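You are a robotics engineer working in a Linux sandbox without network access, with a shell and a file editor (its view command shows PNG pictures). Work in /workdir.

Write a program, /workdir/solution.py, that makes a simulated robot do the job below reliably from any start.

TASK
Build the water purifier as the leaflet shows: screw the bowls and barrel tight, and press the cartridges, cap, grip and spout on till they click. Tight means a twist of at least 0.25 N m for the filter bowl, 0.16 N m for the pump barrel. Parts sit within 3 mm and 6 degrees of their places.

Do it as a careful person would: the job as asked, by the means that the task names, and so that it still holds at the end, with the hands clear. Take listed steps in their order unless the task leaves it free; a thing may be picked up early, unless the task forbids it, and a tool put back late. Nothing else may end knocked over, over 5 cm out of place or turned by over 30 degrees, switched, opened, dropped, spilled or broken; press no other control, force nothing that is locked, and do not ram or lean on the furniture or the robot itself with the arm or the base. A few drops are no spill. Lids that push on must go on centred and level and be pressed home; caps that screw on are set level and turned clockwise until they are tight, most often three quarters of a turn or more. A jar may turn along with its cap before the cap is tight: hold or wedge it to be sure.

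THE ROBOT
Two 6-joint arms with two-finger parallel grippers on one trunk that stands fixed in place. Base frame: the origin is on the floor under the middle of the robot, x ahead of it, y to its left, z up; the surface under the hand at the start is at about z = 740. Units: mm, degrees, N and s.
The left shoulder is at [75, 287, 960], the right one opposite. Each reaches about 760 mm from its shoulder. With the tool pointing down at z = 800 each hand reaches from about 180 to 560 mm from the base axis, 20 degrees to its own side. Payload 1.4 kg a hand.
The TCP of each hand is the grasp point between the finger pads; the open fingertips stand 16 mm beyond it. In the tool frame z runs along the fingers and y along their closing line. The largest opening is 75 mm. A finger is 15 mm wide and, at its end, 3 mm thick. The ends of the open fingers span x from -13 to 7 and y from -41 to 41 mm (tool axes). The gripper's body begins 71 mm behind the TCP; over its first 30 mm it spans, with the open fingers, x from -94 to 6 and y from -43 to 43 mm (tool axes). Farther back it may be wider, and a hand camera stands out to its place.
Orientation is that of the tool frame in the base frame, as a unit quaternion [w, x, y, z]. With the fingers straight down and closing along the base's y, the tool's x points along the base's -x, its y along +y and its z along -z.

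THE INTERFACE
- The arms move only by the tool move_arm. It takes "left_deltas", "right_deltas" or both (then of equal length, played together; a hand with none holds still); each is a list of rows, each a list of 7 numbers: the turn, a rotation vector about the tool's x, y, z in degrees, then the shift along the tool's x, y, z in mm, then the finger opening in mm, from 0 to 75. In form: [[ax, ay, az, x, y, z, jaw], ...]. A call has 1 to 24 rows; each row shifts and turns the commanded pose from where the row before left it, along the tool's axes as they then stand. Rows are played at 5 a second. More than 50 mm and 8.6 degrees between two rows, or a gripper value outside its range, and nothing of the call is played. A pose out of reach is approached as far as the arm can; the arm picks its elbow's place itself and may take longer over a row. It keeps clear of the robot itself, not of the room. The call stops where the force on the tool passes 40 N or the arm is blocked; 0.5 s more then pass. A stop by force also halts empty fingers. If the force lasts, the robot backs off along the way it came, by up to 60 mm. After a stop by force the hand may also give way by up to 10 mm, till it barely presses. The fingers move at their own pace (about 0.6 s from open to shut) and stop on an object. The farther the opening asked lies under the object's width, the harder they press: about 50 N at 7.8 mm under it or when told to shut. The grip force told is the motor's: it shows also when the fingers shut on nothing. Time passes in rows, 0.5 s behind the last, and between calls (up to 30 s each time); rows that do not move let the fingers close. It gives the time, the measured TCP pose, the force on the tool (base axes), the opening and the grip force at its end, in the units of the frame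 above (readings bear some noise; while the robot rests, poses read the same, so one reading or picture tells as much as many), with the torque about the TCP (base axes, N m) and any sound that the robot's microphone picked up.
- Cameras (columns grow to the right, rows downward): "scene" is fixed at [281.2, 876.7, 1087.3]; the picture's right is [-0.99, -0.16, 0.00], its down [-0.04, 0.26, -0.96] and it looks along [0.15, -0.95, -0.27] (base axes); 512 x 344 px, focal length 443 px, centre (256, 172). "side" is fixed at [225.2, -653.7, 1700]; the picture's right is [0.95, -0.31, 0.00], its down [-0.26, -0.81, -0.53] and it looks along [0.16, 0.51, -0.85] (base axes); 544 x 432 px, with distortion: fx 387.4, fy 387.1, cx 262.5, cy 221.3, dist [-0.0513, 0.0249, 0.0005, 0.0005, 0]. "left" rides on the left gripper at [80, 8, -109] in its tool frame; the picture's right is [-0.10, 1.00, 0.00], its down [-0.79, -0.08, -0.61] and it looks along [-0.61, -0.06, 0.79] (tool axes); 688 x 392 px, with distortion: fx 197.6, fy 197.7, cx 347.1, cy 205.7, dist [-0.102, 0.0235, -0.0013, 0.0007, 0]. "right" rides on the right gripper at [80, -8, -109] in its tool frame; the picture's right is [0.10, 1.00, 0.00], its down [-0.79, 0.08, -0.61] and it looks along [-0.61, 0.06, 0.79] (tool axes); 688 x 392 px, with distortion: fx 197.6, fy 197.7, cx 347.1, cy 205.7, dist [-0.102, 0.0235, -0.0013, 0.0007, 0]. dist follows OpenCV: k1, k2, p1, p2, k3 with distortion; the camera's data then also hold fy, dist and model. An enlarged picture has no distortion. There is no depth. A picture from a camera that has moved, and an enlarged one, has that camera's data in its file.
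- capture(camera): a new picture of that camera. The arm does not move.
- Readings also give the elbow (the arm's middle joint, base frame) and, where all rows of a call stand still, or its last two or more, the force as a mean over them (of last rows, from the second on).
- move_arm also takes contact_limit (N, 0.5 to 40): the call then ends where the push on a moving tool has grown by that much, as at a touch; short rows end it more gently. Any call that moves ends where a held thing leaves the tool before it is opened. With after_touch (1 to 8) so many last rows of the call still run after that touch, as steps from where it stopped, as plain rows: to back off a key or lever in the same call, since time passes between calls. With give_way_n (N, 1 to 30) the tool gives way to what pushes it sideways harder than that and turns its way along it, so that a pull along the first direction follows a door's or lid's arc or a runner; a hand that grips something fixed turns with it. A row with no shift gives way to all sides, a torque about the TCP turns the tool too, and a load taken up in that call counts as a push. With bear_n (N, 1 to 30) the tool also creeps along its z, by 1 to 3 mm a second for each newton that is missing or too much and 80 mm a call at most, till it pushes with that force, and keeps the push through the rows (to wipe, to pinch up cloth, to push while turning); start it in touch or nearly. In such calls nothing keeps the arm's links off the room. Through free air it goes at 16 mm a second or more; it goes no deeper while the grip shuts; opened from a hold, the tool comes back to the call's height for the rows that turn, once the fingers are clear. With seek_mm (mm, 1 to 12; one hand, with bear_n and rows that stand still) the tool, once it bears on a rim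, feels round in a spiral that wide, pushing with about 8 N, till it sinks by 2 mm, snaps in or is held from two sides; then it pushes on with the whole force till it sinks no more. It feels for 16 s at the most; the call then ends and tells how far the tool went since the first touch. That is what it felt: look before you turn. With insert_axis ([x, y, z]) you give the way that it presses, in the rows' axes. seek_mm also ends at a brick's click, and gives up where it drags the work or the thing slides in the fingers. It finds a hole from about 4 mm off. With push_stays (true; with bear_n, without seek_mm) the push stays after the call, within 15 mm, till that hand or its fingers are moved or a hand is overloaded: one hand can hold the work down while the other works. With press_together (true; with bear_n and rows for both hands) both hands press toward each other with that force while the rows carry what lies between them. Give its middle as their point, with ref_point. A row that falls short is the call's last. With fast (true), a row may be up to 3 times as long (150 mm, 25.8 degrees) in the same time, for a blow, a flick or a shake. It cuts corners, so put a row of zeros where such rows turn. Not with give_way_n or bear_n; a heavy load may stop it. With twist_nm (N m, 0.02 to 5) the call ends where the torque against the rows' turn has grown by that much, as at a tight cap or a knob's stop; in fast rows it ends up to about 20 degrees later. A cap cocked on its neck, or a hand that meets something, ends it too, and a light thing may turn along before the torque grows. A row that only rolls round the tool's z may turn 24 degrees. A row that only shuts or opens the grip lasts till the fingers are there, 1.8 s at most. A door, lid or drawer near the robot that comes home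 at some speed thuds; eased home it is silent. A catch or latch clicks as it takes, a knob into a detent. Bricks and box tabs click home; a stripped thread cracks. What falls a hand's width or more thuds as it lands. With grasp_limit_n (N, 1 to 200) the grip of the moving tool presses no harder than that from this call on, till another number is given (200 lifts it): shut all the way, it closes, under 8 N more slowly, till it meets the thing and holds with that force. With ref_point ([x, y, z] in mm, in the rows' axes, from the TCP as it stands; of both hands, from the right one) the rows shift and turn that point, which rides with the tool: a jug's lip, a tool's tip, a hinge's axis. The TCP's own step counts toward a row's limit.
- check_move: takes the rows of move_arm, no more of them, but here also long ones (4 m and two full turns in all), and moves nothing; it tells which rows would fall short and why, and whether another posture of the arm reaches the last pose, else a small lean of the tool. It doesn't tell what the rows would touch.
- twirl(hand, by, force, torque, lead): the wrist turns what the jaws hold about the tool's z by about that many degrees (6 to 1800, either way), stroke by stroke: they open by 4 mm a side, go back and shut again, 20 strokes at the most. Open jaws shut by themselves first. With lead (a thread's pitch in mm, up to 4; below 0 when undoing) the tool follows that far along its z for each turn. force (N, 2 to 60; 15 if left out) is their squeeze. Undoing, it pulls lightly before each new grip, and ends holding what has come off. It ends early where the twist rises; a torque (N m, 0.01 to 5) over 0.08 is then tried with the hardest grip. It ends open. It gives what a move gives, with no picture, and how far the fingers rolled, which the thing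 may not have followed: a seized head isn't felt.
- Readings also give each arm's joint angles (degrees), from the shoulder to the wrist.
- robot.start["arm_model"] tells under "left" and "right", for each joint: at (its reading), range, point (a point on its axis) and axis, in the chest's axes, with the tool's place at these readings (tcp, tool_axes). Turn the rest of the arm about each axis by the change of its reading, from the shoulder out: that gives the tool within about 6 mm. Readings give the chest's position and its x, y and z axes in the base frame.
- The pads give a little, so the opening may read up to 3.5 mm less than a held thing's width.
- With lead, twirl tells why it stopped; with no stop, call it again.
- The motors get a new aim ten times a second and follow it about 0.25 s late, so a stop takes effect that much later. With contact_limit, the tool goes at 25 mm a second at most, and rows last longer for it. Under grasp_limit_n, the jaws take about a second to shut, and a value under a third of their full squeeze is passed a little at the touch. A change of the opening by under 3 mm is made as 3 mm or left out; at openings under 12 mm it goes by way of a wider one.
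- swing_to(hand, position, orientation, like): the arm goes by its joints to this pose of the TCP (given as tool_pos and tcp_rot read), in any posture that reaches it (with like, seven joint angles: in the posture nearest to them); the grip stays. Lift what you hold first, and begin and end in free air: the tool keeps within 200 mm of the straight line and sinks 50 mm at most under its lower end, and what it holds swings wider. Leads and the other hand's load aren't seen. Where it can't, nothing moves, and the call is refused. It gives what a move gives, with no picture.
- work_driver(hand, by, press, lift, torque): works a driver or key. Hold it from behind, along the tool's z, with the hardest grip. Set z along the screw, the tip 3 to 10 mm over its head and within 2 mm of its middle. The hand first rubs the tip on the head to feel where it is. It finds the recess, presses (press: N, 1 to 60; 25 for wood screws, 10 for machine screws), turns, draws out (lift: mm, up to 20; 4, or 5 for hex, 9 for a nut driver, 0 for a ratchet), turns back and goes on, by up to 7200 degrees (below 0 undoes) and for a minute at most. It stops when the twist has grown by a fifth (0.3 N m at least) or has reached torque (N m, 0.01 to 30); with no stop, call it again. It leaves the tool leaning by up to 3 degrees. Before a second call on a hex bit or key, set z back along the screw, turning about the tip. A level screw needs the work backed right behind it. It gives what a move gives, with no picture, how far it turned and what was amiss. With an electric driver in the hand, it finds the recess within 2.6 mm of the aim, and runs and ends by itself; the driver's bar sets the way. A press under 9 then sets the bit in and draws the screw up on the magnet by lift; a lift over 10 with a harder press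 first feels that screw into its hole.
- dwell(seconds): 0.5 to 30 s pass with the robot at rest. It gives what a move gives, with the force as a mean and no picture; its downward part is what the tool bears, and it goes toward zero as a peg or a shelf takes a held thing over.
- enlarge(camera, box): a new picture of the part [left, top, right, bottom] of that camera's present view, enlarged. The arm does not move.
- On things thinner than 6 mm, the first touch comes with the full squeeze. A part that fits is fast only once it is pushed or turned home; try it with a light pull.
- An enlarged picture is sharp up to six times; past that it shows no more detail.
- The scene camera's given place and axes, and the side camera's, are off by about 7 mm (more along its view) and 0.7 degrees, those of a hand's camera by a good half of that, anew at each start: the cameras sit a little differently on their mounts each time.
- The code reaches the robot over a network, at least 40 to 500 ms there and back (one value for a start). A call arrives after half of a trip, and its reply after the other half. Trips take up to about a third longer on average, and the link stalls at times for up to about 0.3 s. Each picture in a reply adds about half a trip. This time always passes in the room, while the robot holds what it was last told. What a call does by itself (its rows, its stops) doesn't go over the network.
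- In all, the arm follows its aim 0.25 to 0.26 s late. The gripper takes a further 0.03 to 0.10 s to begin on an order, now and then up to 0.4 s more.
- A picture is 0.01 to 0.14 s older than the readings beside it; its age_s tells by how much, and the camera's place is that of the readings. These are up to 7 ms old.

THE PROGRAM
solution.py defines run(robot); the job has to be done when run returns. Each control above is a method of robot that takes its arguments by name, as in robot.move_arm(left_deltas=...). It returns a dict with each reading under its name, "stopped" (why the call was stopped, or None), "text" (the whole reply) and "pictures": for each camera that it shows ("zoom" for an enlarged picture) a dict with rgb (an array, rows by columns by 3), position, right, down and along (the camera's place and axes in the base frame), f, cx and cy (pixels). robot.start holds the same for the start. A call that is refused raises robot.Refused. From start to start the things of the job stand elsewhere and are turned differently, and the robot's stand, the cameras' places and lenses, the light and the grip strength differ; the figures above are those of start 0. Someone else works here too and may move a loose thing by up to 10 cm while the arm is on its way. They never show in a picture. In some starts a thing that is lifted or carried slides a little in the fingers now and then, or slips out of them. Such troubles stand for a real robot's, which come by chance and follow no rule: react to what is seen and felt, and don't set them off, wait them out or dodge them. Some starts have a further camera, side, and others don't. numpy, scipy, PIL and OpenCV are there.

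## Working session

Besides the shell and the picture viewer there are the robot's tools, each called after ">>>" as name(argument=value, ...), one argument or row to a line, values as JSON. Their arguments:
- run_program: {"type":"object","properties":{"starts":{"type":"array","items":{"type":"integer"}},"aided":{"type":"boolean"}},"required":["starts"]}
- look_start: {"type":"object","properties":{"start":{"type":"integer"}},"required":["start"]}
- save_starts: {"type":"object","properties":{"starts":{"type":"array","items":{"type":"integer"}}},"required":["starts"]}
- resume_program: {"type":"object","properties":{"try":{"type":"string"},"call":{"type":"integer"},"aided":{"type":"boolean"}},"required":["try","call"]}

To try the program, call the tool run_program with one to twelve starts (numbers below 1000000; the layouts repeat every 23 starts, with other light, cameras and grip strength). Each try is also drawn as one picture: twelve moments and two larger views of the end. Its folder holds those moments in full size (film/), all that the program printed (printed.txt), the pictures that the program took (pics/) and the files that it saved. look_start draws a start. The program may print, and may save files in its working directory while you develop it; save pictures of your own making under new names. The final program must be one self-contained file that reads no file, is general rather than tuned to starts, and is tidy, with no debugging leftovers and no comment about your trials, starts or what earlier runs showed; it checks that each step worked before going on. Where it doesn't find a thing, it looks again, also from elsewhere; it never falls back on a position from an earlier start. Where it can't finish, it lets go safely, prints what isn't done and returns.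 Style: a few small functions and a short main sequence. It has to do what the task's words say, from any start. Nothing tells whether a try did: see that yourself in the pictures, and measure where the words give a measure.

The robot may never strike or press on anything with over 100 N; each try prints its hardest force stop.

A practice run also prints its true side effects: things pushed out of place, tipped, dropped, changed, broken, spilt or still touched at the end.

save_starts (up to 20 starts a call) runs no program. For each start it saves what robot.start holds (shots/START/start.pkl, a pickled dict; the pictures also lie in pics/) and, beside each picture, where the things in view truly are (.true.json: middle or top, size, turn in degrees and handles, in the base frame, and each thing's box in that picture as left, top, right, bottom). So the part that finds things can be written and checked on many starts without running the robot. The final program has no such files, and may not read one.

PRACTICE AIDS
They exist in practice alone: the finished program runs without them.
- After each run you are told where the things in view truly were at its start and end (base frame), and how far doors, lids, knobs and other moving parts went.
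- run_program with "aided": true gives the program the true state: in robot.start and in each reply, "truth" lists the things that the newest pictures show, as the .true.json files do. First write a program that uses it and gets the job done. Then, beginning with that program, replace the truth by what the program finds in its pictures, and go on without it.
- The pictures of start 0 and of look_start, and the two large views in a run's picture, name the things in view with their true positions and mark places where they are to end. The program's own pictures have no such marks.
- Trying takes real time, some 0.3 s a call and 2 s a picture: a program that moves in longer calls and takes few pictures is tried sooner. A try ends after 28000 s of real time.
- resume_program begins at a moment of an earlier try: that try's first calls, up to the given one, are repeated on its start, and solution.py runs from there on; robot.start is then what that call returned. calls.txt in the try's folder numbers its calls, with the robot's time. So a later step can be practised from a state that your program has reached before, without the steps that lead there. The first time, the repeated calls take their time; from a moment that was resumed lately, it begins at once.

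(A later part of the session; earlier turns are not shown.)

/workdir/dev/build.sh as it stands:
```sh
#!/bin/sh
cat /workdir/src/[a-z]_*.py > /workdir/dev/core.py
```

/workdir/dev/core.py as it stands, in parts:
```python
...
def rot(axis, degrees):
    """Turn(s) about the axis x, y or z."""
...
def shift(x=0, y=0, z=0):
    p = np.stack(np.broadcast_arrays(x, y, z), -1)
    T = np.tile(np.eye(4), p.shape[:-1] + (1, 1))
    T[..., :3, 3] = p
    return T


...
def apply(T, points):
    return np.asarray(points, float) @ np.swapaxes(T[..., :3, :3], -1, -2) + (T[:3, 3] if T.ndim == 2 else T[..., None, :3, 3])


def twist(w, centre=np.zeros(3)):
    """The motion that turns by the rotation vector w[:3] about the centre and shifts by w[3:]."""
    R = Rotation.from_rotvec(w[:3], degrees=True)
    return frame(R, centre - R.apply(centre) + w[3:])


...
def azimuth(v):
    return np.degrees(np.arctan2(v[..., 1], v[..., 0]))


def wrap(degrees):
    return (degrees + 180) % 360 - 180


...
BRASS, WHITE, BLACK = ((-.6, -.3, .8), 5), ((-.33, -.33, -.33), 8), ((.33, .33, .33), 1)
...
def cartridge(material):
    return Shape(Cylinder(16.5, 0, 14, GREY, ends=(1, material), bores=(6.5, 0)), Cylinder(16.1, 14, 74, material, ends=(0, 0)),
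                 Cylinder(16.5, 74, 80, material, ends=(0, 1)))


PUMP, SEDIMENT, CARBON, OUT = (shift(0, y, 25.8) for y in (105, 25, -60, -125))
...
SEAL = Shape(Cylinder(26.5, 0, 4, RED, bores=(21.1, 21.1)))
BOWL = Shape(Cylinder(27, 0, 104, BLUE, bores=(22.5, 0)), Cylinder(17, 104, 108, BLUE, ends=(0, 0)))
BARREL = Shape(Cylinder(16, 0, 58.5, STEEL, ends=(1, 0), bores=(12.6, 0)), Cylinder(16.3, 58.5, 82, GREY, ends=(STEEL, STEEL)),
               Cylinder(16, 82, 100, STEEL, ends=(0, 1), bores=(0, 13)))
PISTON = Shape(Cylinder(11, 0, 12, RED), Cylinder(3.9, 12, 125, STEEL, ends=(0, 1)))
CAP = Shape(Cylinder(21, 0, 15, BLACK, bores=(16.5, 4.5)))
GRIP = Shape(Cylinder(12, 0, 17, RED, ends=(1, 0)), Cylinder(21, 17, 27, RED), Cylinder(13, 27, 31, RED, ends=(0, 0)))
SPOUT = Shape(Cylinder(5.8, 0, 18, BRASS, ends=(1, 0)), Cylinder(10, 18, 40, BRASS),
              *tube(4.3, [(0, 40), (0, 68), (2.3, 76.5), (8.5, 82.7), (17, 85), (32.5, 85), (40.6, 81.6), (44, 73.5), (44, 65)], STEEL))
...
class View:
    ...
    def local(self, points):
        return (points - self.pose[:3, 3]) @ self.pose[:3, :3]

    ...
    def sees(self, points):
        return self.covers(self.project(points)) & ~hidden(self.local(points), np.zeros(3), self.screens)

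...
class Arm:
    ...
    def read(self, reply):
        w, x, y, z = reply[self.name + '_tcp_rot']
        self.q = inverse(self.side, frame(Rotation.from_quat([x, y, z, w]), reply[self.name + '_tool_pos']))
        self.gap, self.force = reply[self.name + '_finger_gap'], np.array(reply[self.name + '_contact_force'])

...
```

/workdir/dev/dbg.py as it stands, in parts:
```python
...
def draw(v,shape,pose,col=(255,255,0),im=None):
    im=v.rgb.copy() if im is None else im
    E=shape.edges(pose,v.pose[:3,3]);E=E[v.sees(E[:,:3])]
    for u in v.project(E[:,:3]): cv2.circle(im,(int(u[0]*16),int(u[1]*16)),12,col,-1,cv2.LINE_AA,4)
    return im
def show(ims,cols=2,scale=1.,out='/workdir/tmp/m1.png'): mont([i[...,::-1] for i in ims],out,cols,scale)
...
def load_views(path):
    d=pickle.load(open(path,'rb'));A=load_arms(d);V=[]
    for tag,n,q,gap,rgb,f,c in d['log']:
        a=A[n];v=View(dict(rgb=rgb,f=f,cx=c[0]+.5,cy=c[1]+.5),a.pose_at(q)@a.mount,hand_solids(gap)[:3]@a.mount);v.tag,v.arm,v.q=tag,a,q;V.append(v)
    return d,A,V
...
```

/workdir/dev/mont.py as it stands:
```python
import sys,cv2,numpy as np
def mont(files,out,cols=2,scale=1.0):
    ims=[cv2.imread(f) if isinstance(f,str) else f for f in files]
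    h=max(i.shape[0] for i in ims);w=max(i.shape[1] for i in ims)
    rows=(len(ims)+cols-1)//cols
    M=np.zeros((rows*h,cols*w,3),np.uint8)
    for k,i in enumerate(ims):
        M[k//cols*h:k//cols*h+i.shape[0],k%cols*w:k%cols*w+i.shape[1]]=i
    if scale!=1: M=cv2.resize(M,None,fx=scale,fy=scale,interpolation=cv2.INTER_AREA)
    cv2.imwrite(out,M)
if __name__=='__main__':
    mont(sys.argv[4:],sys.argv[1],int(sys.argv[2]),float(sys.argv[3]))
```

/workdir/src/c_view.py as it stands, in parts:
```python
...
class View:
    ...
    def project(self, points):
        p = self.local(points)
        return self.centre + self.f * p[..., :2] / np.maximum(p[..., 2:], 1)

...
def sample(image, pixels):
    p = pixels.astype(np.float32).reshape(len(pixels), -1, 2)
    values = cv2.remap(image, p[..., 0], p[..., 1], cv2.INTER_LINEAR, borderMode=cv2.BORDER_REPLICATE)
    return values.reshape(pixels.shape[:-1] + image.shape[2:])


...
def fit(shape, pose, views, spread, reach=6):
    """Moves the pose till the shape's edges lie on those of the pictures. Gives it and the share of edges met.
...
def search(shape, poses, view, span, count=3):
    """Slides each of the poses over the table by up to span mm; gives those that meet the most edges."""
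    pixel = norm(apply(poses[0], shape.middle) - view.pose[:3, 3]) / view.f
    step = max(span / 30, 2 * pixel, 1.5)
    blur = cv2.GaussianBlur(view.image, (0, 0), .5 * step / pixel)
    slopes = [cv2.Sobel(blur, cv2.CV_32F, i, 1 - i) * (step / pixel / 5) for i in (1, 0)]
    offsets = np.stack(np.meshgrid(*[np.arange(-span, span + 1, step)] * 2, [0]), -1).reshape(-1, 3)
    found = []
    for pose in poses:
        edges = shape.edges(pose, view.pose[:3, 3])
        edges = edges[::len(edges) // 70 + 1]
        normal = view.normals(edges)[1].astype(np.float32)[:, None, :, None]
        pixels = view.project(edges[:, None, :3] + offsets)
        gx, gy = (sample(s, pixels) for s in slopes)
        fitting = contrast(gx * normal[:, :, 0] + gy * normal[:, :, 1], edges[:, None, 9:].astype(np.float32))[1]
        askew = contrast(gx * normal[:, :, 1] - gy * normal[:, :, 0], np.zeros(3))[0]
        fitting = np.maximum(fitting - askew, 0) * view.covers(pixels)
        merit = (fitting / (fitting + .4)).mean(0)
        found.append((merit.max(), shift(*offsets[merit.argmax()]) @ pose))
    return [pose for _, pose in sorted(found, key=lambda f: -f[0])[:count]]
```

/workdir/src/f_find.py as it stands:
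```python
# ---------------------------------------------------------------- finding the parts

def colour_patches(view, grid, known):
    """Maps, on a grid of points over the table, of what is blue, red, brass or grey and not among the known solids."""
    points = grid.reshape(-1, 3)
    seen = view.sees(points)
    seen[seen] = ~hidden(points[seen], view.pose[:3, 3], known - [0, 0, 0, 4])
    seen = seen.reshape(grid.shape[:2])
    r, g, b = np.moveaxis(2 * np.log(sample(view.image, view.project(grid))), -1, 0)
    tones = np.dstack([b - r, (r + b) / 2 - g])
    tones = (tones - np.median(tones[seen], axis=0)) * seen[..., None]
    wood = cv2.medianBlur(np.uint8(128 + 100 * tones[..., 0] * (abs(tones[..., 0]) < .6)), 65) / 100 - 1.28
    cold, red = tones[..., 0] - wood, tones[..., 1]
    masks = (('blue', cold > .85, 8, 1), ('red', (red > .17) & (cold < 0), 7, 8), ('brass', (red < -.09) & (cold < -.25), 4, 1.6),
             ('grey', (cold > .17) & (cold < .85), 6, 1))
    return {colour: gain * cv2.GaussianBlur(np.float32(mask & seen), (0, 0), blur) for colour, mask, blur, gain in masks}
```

```bash
cd /workdir; cat > src/c_parts.py <<'E'
# ---------------------------------------------------------------- the parts

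def lying(height, slope=0, spin=0):
    return shift(z=height) @ rot('y', 90 + slope) @ rot('z', spin)


class Part:
    """A loose part, where it is (pose) and where it belongs (seat).

    rests: how it may rest on the table. holds: where to grip it (height, width, depth between the fingers).
    mark: the stretch of its length that is lighter, darker, rougher or smoother than the same stretch at its other end.
    """

    def __init__(self, name, shape, colour, seat, rests, holds, mark=None):
        self.name, self.shape, self.colour, self.seat, self.holds, self.mark = name, shape, colour, seat, holds, mark
        self.rests = [shift(*-apply(rest, shape.middle)[:2]) @ rest for rest in rests]
        self.pose, self.fitted = None, False

    @property
    def middle(self):
        return apply(self.pose, self.shape.middle)


def purifier_parts():
    """The parts in the order of the leaflet."""
    upright, bosses = np.eye(4), (SEDIMENT, CARBON)
    return [*(Part('seal', SEAL, 'red', boss, [shift(z=10), upright], [(2, 53, 12)]) for boss in bosses),
            *(Part(f'{name} cartridge', cartridge(material), 'grey', boss @ shift(z=18.2), [lying(16.5), upright],
                   [(h, 32.5, 6) for h in (66, 52, 25)], (5, 13, cue))
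              for name, material, boss, cue in (('sediment', WHITE, SEDIMENT, 'smooth'), ('carbon', BLACK, CARBON, 'light'))),
            *(Part('bowl', BOWL, 'blue', boss @ shift(z=4), [lying(27), upright], [(h, 54, 2) for h in (88, 60, 30)], (76, 98, 'rough'))
              for boss in bosses),
            Part('barrel', BARREL, 'grey', PUMP, [lying(16.2), upright], [(h, 32.5, 6) for h in (85, 70, 30)], (62, 78, 'dark')),
            Part('piston', PISTON, 'red', PUMP @ shift(z=14.2), [shift(z=4), lying(11, 3.4)], [(112, 7.8, 6)]),
            Part('cap', CAP, 'grey', PUMP @ shift(z=90), [upright], [(9, 42, 11)]),
            Part('grip', GRIP, 'red', PUMP @ shift(z=125), [upright], [(22, 42, 6)]),
            Part('spout', SPOUT, 'brass', OUT @ rot('z', -90), [lying(10, 0, -97), lying(10, 0, 97)], [(30, 20, 9), (54, 8.6, 9)])]


E
cat >> src/f_find.py <<'E'


def mark_strength(part, pose, view):
    """How plainly the picture shows the part's mark at the end where that pose has it."""
    (low, high, cue), length, radius = part.mark, 2 * part.shape.middle[2], part.shape.pieces[0].radius
    around = radius * rot('z', azimuth(apply(inv(pose), view.pose[:3, 3])) + np.arange(-50, 51, 2))[:, :3, 0]
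    values = []
    for levels in (np.linspace(low, high, 12), length - np.linspace(low, high, 12)):
        pixels = view.project(apply(pose, around + levels[:, None, None] * Z))
        across = np.log(sample(view.image, pixels).mean((0, 2)))
        values.append(across.mean() if cue in ('light', 'dark') else .2 * np.log(abs(np.diff(across, 2)).mean()))
    return (values[0] - values[1]) * (1 if cue in ('light', 'rough') else -1)


def identify(part, view, spot, span):
    """The resting pose near the spot that best suits the picture, and the share of the part's edges that are met."""
    poses = [shift(*spot[:2]) @ rot('z', yaw) @ rest for rest in part.rests
             for yaw in (range(0, 360, 12) if abs(rest[2, 2]) < .9 else [0])]
    fits = [fit(part.shape, pose, [view], [.5, .5, 6, 5, 5, .7], 9) for pose in search(part.shape, poses, view, span, 4)]
    pose, met = max(fits, key=lambda f: f[1])
    if part.mark and abs(pose[2, 2]) < .9:
        turned = fit(part.shape, twist([0, 0, 180, 0, 0, 0], apply(pose, part.shape.middle)) @ pose, [view], [.5, .5, 6, 5, 5, .7], 6)
        return max([(pose, met), turned], key=lambda f: f[1] + 2 * mark_strength(part, f[0], view))
    return pose, met
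E
sed -i 's/step = max(span \/ 30, 2 \* pixel, 1.5)/step = max(span \/ 30, 2 * pixel, 2.5)/' src/c_view.py
sh dev/build.sh; cat > dev/t_id.py <<'E'
import sys; sys.path.insert(0,'/workdir/dev')
from dbg import *
from multiprocessing import Pool
cv2.setNumThreads(1)
def one(s):
    d,A,V=load_views(f'/workdir/runs/013_start{s}/log.pkl')
    P={p.name:p for p in purifier_parts()}
    pis=[t for t in d['truth'] if 'piston' in t['name']][0]['centre'];base=np.array([pis[0]-55,pis[1]-240,740])
    out=[]
    for i,v in enumerate(V):
        if isinstance(v.tag,tuple):
            k,p=v.tag;t=min(d['truth'],key=lambda t:norm((t['centre']-base-p)[:2]));c=t['centre']-base
            r={n:identify(q,v,p,40) for n,q in P.items() if q.colour==k}
            out.append((s,i,k,t['name'],t['yaw'],c,norm((c-p)[:2]),r))
    return out
if __name__=='__main__':
    t=time.time();R=sum(Pool(2).map(one,[int(a) for a in sys.argv[1:]]),[]);print(time.time()-t,len(R))
    pickle.dump(R,open('/workdir/tmp/id.pkl','wb'))
E
cat > dev/t_id2.py <<'E'
import sys; sys.path.insert(0,'/workdir/dev')
from dbg import *
import collections
R=pickle.load(open('/workdir/tmp/id.pkl','rb'));P={p.name:p for p in purifier_parts()}
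good=collections.defaultdict(list);bad=collections.defaultdict(list);err=collections.defaultdict(list)
for s,i,k,name,yaw,c,dist,r in R:
    for n,(pose,met) in r.items():
        e=apply(pose,P[n].shape.middle)-c
        if (n==name or n==name.split()[-1]) and dist<55:
            if norm(e[:2])<14: good[n].append((round(met,2),s,i));err[n].append(e)
            else: bad[n+' misplaced'].append((round(met,2),s,i))
        else: bad[n].append((round(met,2),s,i,name[:8] if dist<55 else '-'))
for n in good: print(n,len(good[n]),'median',np.median([g[0] for g in good[n]]),'low',[tuple(map(float,g)) for g in sorted(good[n])[:3]],'err',np.mean(err[n],0),np.std(err[n],0))
for n in bad: print('BAD',n,len(bad[n]),[(float(b[0]),*b[1:]) for b in sorted(bad[n])[::-1][:5]])
E
python3 dev/t_id.py 23 24 27 29 30 31 33 37; python3 dev/t_id2.py
```

```text
247.86876368522644 424
grip 22 median 0.825 low [(0.63, 31.0, 72.0), (0.64, 33.0, 27.0), (0.65, 31.0, 35.0)] err [-7.74 -0.45  0.29] [2.81 3.84 0.14]
cap 17 median 0.69 low [(0.45, 37.0, 29.0), (0.5, 27.0, 28.0), (0.54, 24.0, 24.0)] err [-8.78 -0.77  0.38] [2.62 1.62 0.14]
barrel 35 median 0.8 low [(0.48, 24.0, 25.0), (0.6, 30.0, 39.0), (0.66, 30.0, 37.0)] err [-6.53 -0.04 -0.12] [3.07 3.55 0.25]
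piston 23 median 0.57 low [(0.41, 31.0, 26.0), (0.43, 30.0, 42.0), (0.46, 29.0, 33.0)] err [-5.95  1.64  0.47] [3.6  4.3  0.05]
sediment cartridge 24 median 0.735 low [(0.54, 31.0, 85.0), (0.58, 33.0, 63.0), (0.59, 33.0, 58.0)] err [-7.39 -0.59 -0.06] [4.16 2.5  0.43]
carbon cartridge 26 median 0.62 low [(0.39, 27.0, 55.0), (0.44, 24.0, 62.0), (0.45, 27.0, 85.0)] err [-6.49 -0.23  0.17] [4.31 3.13 0.15]
bowl 57 median 0.75 low [(0.43, 24.0, 38.0), (0.43, 37.0, 70.0), (0.44, 27.0, 69.0)] err [-5.7  -0.03 -0.39] [4.73 4.05 0.56]
seal 55 median 0.89 low [(0.83, 37.0, 58.0), (0.84, 24.0, 68.0), (0.84, 37.0, 50.0)] err [-8.11  0.29 -0.33] [2.74 1.26 0.31]
spout 18 median 0.505 low [(0.37, 30.0, 22.0), (0.42, 30.0, 58.0), (0.46, 24.0, 23.0)] err [-7.34 -0.2   5.24] [2.1  2.69 0.08]
BAD seal 54 [(0.45, 23, 50, 'pump gri'), (0.39, 33, 27, 'pump gri'), (0.39, 33, 21, 'pump gri'), (0.38, 29, 56, 'pump gri'), (0.38, 27, 70, 'pump gri')]
BAD piston 90 [(0.78, 31, 59, 'bowl sea'), (0.6, 29, 25, 'pump gri'), (0.57, 24, 77, '-'), (0.56, 31, 60, 'bowl sea'), (0.55, 29, 59, 'bowl sea')]
BAD sediment cartridge 173 [(0.69, 23, 64, '-'), (0.67, 27, 36, 'pump bar'), (0.66, 29, 37, 'pump bar'), (0.65, 33, 73, 'pump bar'), (0.65, 29, 45, '-')]
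BAD carbon cartridge 174 [(0.98, 30, 67, '-'), (0.72, 29, 73, '-'), (0.7, 31, 73, '-'), (0.69, 33, 87, '-'), (0.68, 24, 86, '-')]
BAD barrel 161 [(0.7, 33, 87, '-'), (0.7, 23, 64, '-'), (0.64, 23, 53, 'sediment'), (0.63, 30, 71, '-'), (0.62, 23, 38, '-')]
BAD cap 184 [(0.41, 23, 53, 'sediment'), (0.38, 37, 68, 'sediment'), (0.38, 33, 63, 'sediment'), (0.38, 29, 27, 'sediment'), (0.37, 24, 41, 'sediment')]
BAD grip 89 [(0.41, 24, 67, 'bowl sea'), (0.4, 27, 58, 'bowl sea'), (0.39, 29, 60, 'bowl sea'), (0.39, 24, 68, 'bowl sea'), (0.38, 27, 60, 'bowl sea')]
BAD bowl misplaced 8 [(0.71, 27, 81), (0.49, 24, 76), (0.46, 37, 47), (0.46, 23, 44), (0.41, 24, 48)]
BAD spout 11 [(0.28, 33, 71, 'pump bar'), (0.28, 27, 35, 'pump gri'), (0.28, 24, 79, '-'), (0.28, 24, 40, '-'), (0.27, 33, 23, 'pump pis')]
BAD bowl 13 [(0.59, 29, 66, '-'), (0.44, 33, 68, '-'), (0.44, 30, 64, '-'), (0.42, 31, 68, '-'), (0.41, 27, 84, '-')]
BAD barrel misplaced 5 [(0.77, 37, 24), (0.74, 37, 23), (0.33, 33, 65), (0.26, 37, 38), (0.23, 24, 55)]
BAD sediment cartridge misplaced 4 [(0.58, 27, 53), (0.57, 27, 54), (0.46, 29, 27), (0.45, 24, 84)]
BAD seal misplaced 4 [(0.91, 27, 51), (0.9, 27, 52), (0.89, 27, 49), (0.88, 27, 50)]
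BAD spout misplaced 3 [(0.48, 37, 63), (0.45, 31, 21), (0.43, 33, 22)]
BAD grip misplaced 2 [(0.72, 33, 21), (0.55, 31, 44)]
BAD carbon cartridge misplaced 1 [(0.36, 37, 53)]
```

```bash
cd /workdir; cat > dev/t_id3.py <<'E'
import sys; sys.path.insert(0,'/workdir/dev')
from dbg import *
R={(r[0],r[1]):r for r in pickle.load(open('/workdir/tmp/id.pkl','rb'))};P={p.name:p for p in purifier_parts()}
ims=[];C={}
for a in sys.argv[1:]:
    s,i,n=a.split(',');s,i=int(s),int(i)
    if s not in C: C[s]=load_views(f'/workdir/runs/013_start{s}/log.pkl')[2]
    n=[k for k in P if k.startswith(n)][0];pose,met=R[s,i][-1][n][:2]
    im=draw(C[s][i],P[n].shape,pose);cv2.putText(im,a+' %.2f'%met,(5,25),0,.9,(0,255,0),2);ims.append(im)
show(ims,4,.48)
E
python3 dev/t_id3.py 31,59,pis 24,77,pis 31,26,pis 30,42,pis 30,67,car 29,73,car 23,64,sed 27,55,car 24,62,car 27,81,bowl 24,38,bowl 37,70,bowl 29,66,bowl 37,24,bar 24,25,bar 27,53,sed 27,51,seal 37,63,sp 30,22,sp 31,21,sp 37,29,cap 23,53,cap 27,36,sed 33,21,grip
```

```text
(no output)
```

View /workdir/tmp/m1.png

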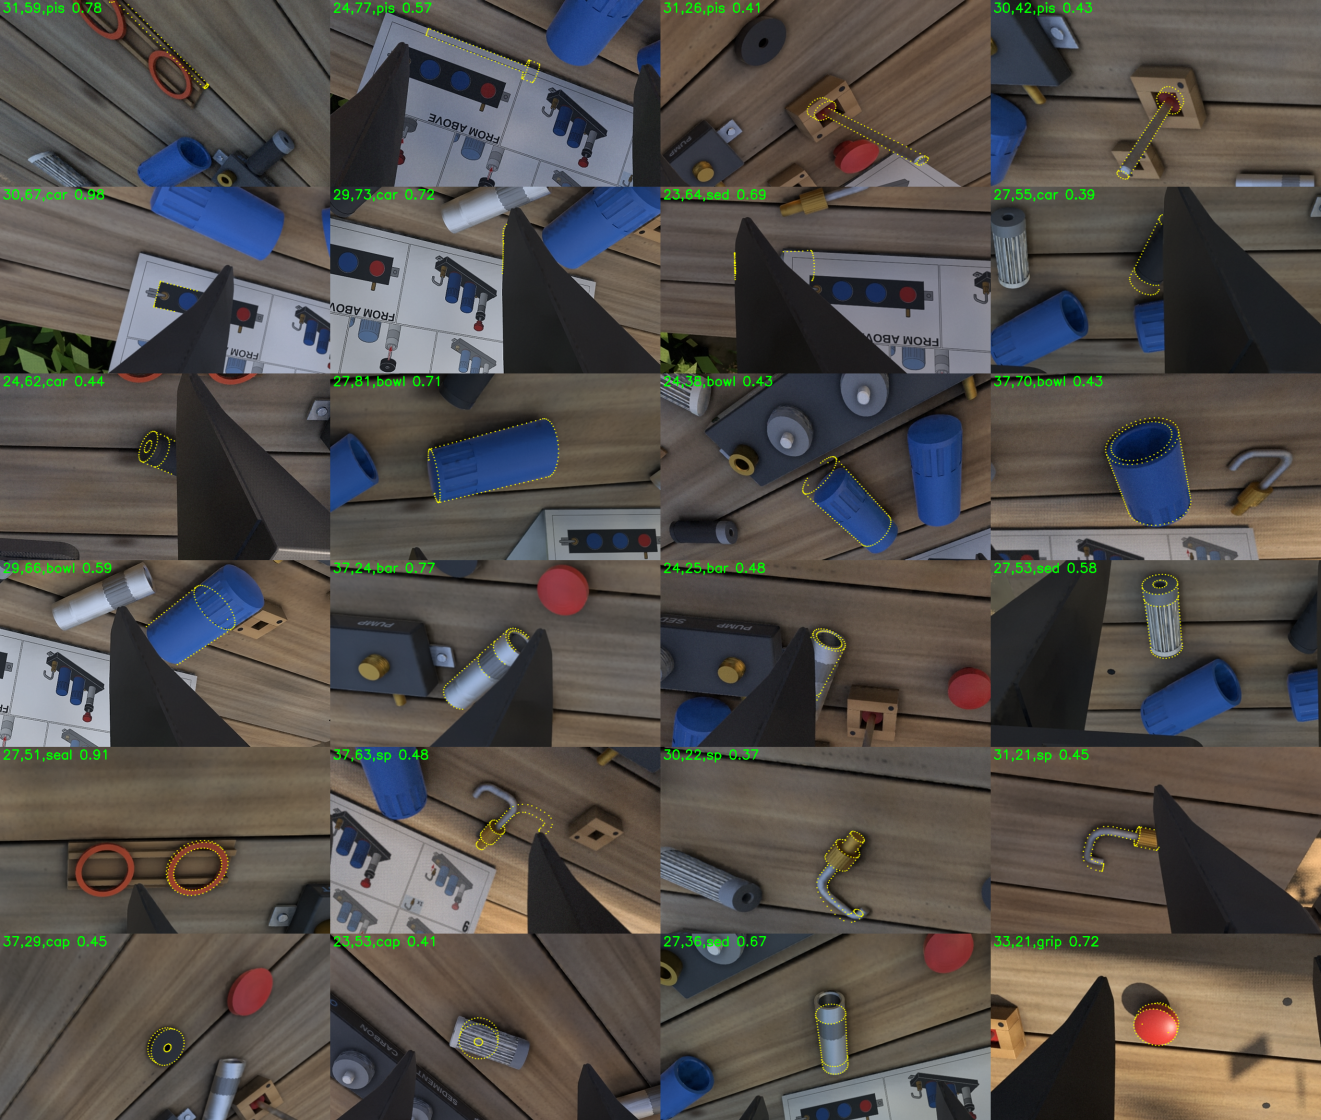

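```bash
cd /workdir; python3 - <<'E'
s=open('src/f_find.py').read()
a=s.index('def identify')
s=s[:a]+'''def colour_match(part, pose, view):
    """How well the part's outline at that pose sets off its colour from what lies around it."""
    (tone, margin), mask = TONES[part.colour], np.zeros(view.rgb.shape[:2], np.uint8)
    for piece in part.shape.pieces:
        cv2.fillConvexPoly(mask, cv2.convexHull(np.int32(view.project(apply(pose, piece.skin)))), 1)
    away = cv2.distanceTransform(1 - mask, cv2.DIST_L2, 3) * view.local(apply(pose, part.shape.middle))[2] / view.f
    tones = 2 * np.log(view.image) @ tone
    inside, outside = tones[mask > 0], tones[(away > 2) & (away < 9)]
    if not (len(inside) and len(outside)):
        return 0
    limit = np.percentile(outside, 40) + margin
    return min(np.mean(inside > limit) / part.fill, 1) * np.mean(outside < limit)


def identify(part, view, spot, span):
    """The resting pose near the spot that best suits the picture, and how well it does."""
    def judged(guess):
        pose, met = fit(part.shape, guess, [view], [.5, .5, 6, 5, 5, .7], 9)
        return pose, met * colour_match(part, pose, view) * view.sees(apply(pose, part.shape.skin)).mean() ** 2

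    found = []
    for rest in part.rests:
        poses = shift(*spot[:2]) @ rot('z', np.arange(0, 360, 360 if abs(rest[2, 2]) > .9 else 12)) @ rest
        found += [judged(guess) for guess in search(part.shape, poses, view, span)]
    best = max(found, key=lambda f: f[1])
    if part.mark and abs(best[0][2, 2]) < .9:
        turned = judged(twist([0, 0, 180, 0, 0, 0], apply(best[0], part.shape.middle)) @ best[0])
        return max(best, turned, key=lambda f: f[1] + 2 * mark_strength(part, f[0], view))
    return best
'''
s=s.replace("def colour_patches","""# A colour: the mix of log red, green and blue in which it stands out from the table, and by how much at least.
TONES = {'blue': ((-1, 0, 1), .6), 'grey': ((-1, 0, 1), .13), 'red': ((.5, -1, .5), .15), 'brass': ((.5, .5, -1), .3)}


def colour_patches""")
open('src/f_find.py','w').write(s)
s=open('src/c_parts.py').read()
s=s.replace("holds, mark=None):","holds, mark=None, fill=1.):").replace("self.pose, self.fitted = None, False","self.fill, self.pose, self.fitted = fill, None, False")
s=s.replace("[(2, 53, 12)])","[(2, 53, 12)], fill=.35)").replace("[(112, 7.8, 6)])","[(112, 7.8, 6)], fill=.12)").replace("[lying(10, 0, -97), lying(10, 0, 97)], [(30, 20, 9), (54, 8.6, 9)])","[lying(10, 0, -83), lying(10, 0, 83)], [(29, 20, 9), (74, 8.6, 4)], fill=.4)")
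open('src/c_parts.py','w').write(s)
E
sh dev/build.sh; sed -i 's/pis\[0\]-55/pis[0]-48/' dev/t_id.py; sed -i "s/\[tuple(map(float,g)) for g in sorted(good\[n\])\[:3\]\]/' '.join('%.2f:%d,%d'%g for g in sorted(good[n])[:6])/; s/\[(float(b\[0\]),\*b\[1:\]) for b in sorted(bad\[n\])\[::-1\]\[:5\]\]/'  '.join('%.2f:%d,%d'%b[:3]+str(b[3:]) for b in sorted(bad[n])[::-1][:4])/" dev/t_id2.py; python3 dev/t_id.py 23 24 27 29 30 31 33 37; python3 dev/t_id2.py
```

```text
267.20281863212585 424
grip 24 median 0.795 low 0.54:31,44 0.56:23,50 0.57:31,35 0.61:33,27 0.62:31,72 0.67:27,70 err [-1.21 -0.23  0.3 ] [3.13 3.97 0.13]
cap 17 median 0.55 low 0.11:27,75 0.25:27,28 0.37:27,63 0.38:37,29 0.41:27,23 0.45:33,30 err [-1.78 -0.77  0.38] [2.62 1.62 0.14]
barrel 36 median 0.545 low 0.08:23,54 0.08:24,25 0.20:37,23 0.22:37,24 0.40:24,31 0.40:31,76 err [ 0.18  0.51 -0.15] [3.51 3.96 0.26]
piston 22 median 0.475 low 0.24:29,22 0.27:30,26 0.31:27,21 0.34:31,26 0.35:24,22 0.39:23,28 err [1.08 2.1  0.47] [3.68 3.8  0.05]
sediment cartridge 27 median 0.53 low 0.18:24,84 0.18:37,52 0.37:33,63 0.41:33,60 0.42:33,58 0.43:27,53 err [-0.98 -0.78  0.84] [4.37 2.2  4.56]
carbon cartridge 25 median 0.5 low 0.04:24,62 0.04:27,55 0.23:30,29 0.29:31,55 0.33:31,27 0.36:27,85 err [-0.08 -0.38  0.17] [3.21 3.09 0.14]
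bowl 54 median 0.705 low 0.07:31,58 0.30:24,38 0.30:30,70 0.37:24,76 0.40:30,31 0.42:30,34 err [ 0.35 -0.19 -0.41] [4.07 4.17 0.54]
seal 59 median 0.89 low 0.46:24,29 0.64:37,71 0.77:33,55 0.77:33,56 0.79:29,26 0.83:37,50 err [-1.58  0.33 -0.37] [3.15 1.23 0.33]
spout 20 median 0.58 low 0.32:31,21 0.47:30,22 0.50:33,22 0.54:24,23 0.54:30,58 0.54:37,63 err [-0.95 -0.39  0.6 ] [2.83 2.72 0.05]
BAD seal 54 0.39:33,21('pump gri',)  0.38:33,27('pump gri',)  0.37:29,56('pump gri',)  0.35:30,21('pump gri',)
BAD piston 90 0.48:29,59('bowl sea',)  0.42:27,60('bowl sea',)  0.40:29,60('bowl sea',)  0.40:24,68('bowl sea',)
BAD sediment cartridge 173 0.53:27,38('pump bar',)  0.53:27,36('pump bar',)  0.52:29,37('pump bar',)  0.48:29,36('pump bar',)
BAD carbon cartridge 174 0.37:24,45('-',)  0.35:23,53('sediment',)  0.31:33,87('-',)  0.31:31,85('sediment',)
BAD barrel 161 0.49:23,53('sediment',)  0.43:29,61('sediment',)  0.41:31,85('sediment',)  0.40:24,70('carbon c',)
BAD cap 184 0.24:37,68('sediment',)  0.23:37,65('sediment',)  0.20:30,59('sediment',)  0.20:23,53('sediment',)
BAD grip 89 0.11:29,57('bowl sea',)  0.11:29,26('bowl sea',)  0.11:27,26('bowl sea',)  0.10:29,32('bowl sea',)
BAD bowl 21 0.81:30,65('-',)  0.75:37,62('-',)  0.75:24,36('-',)  0.71:27,83('-',)
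BAD spout 11 0.22:29,69('-',)  0.21:30,66('-',)  0.21:27,72('pump gri',)  0.20:27,35('pump gri',)
BAD carbon cartridge misplaced 2 0.74:24,43()  0.05:37,53()
BAD bowl misplaced 3 0.33:29,76()  0.27:27,84()  0.25:24,49()
BAD barrel misplaced 4 0.10:33,65()  0.08:37,38()  0.07:24,55()  0.05:27,29()
BAD spout misplaced 1 0.17:27,27()
BAD sediment cartridge misplaced 1 0.08:29,27()
BAD piston misplaced 1 0.27:33,70()
```

```bash
cd /workdir; cat > dev/t_id4.py <<'E'
import sys; sys.path.insert(0,'/workdir/dev')
from dbg import *
import collections
R=pickle.load(open('/workdir/tmp/id.pkl','rb'));P={p.name:p for p in purifier_parts()}
C={};M=collections.defaultdict(list);D=collections.defaultdict(list);lose=[]
for s,i,k,name,yaw,c,dist,r in R:
    if s not in C: C={s:load_views(f'/workdir/runs/013_start{s}/log.pkl')[2]}
    if dist>55: continue
    right=[n for n in r if n==name or n==name.split()[-1]]
    if not right: continue
    w=max(r,key=lambda n:r[n][1])
    if w!=right[0] and r[w][1]>.2: lose.append((s,i,right[0][:4],round(r[right[0]][1],2),w[:4],round(r[w][1],2)))
    for n,(pose,met) in r.items():
        if P[n].mark and met>.25:
            m=mark_strength(P[n],pose,C[s][i]);M[n[:4],name.split()[0][:4] if 'cart' in name else name[-4:]].append(m)
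            if n==right[0] and norm((apply(pose,P[n].shape.middle)-c)[:2])<14: D[s,n[:4],int(c[1])].append((int(azimuth(pose[:3,2])),round(float(m),2),i))
print([tuple(map(str,l)) for l in lose])
for k in sorted(M): print(k,len(M[k]),np.percentile(M[k],[0,15,50,85,100]))
for k,v in D.items():
    if max(abs(wrap(a[0]-v[0][0])) for a in v)>10: print(k,v)
E
python3 dev/t_id4.py
```

```text
[('24', '55', 'barr', '0.07', 'sedi', '0.27'), ('37', '38', 'barr', '0.08', 'sedi', '0.46')]
('barr', 'carb') 20 [-0.01 -0.    0.01  0.02  0.35]
('barr', 'rrel') 32 [0.12 0.18 0.21 0.22 0.23]
('barr', 'sedi') 19 [-0.01  0.01  0.05  0.07  0.09]
('bowl', 'bowl') 55 [-0.08  0.29  0.43  0.53  0.6 ]
('carb', 'carb') 23 [0.44 0.46 0.47 0.49 0.52]
('carb', 'rrel') 3 [-0.01  0.06  0.22  0.24  0.25]
('carb', 'sedi') 12 [0.01 0.04 0.09 0.12 0.13]
('sedi', 'carb') 18 [0.04 0.07 0.11 0.16 0.2 ]
('sedi', 'rrel') 32 [-0.02  0.07  0.19  0.27  0.34]
('sedi', 'sedi') 25 [0.33 0.45 0.51 0.61 0.72]
(31, 'bowl', -199) [(-15, 0.27, 57), (-16, 0.31, 67), (-16, 0.3, 69), (-16, 0.29, 78), (163, -0.08, 80)]
```

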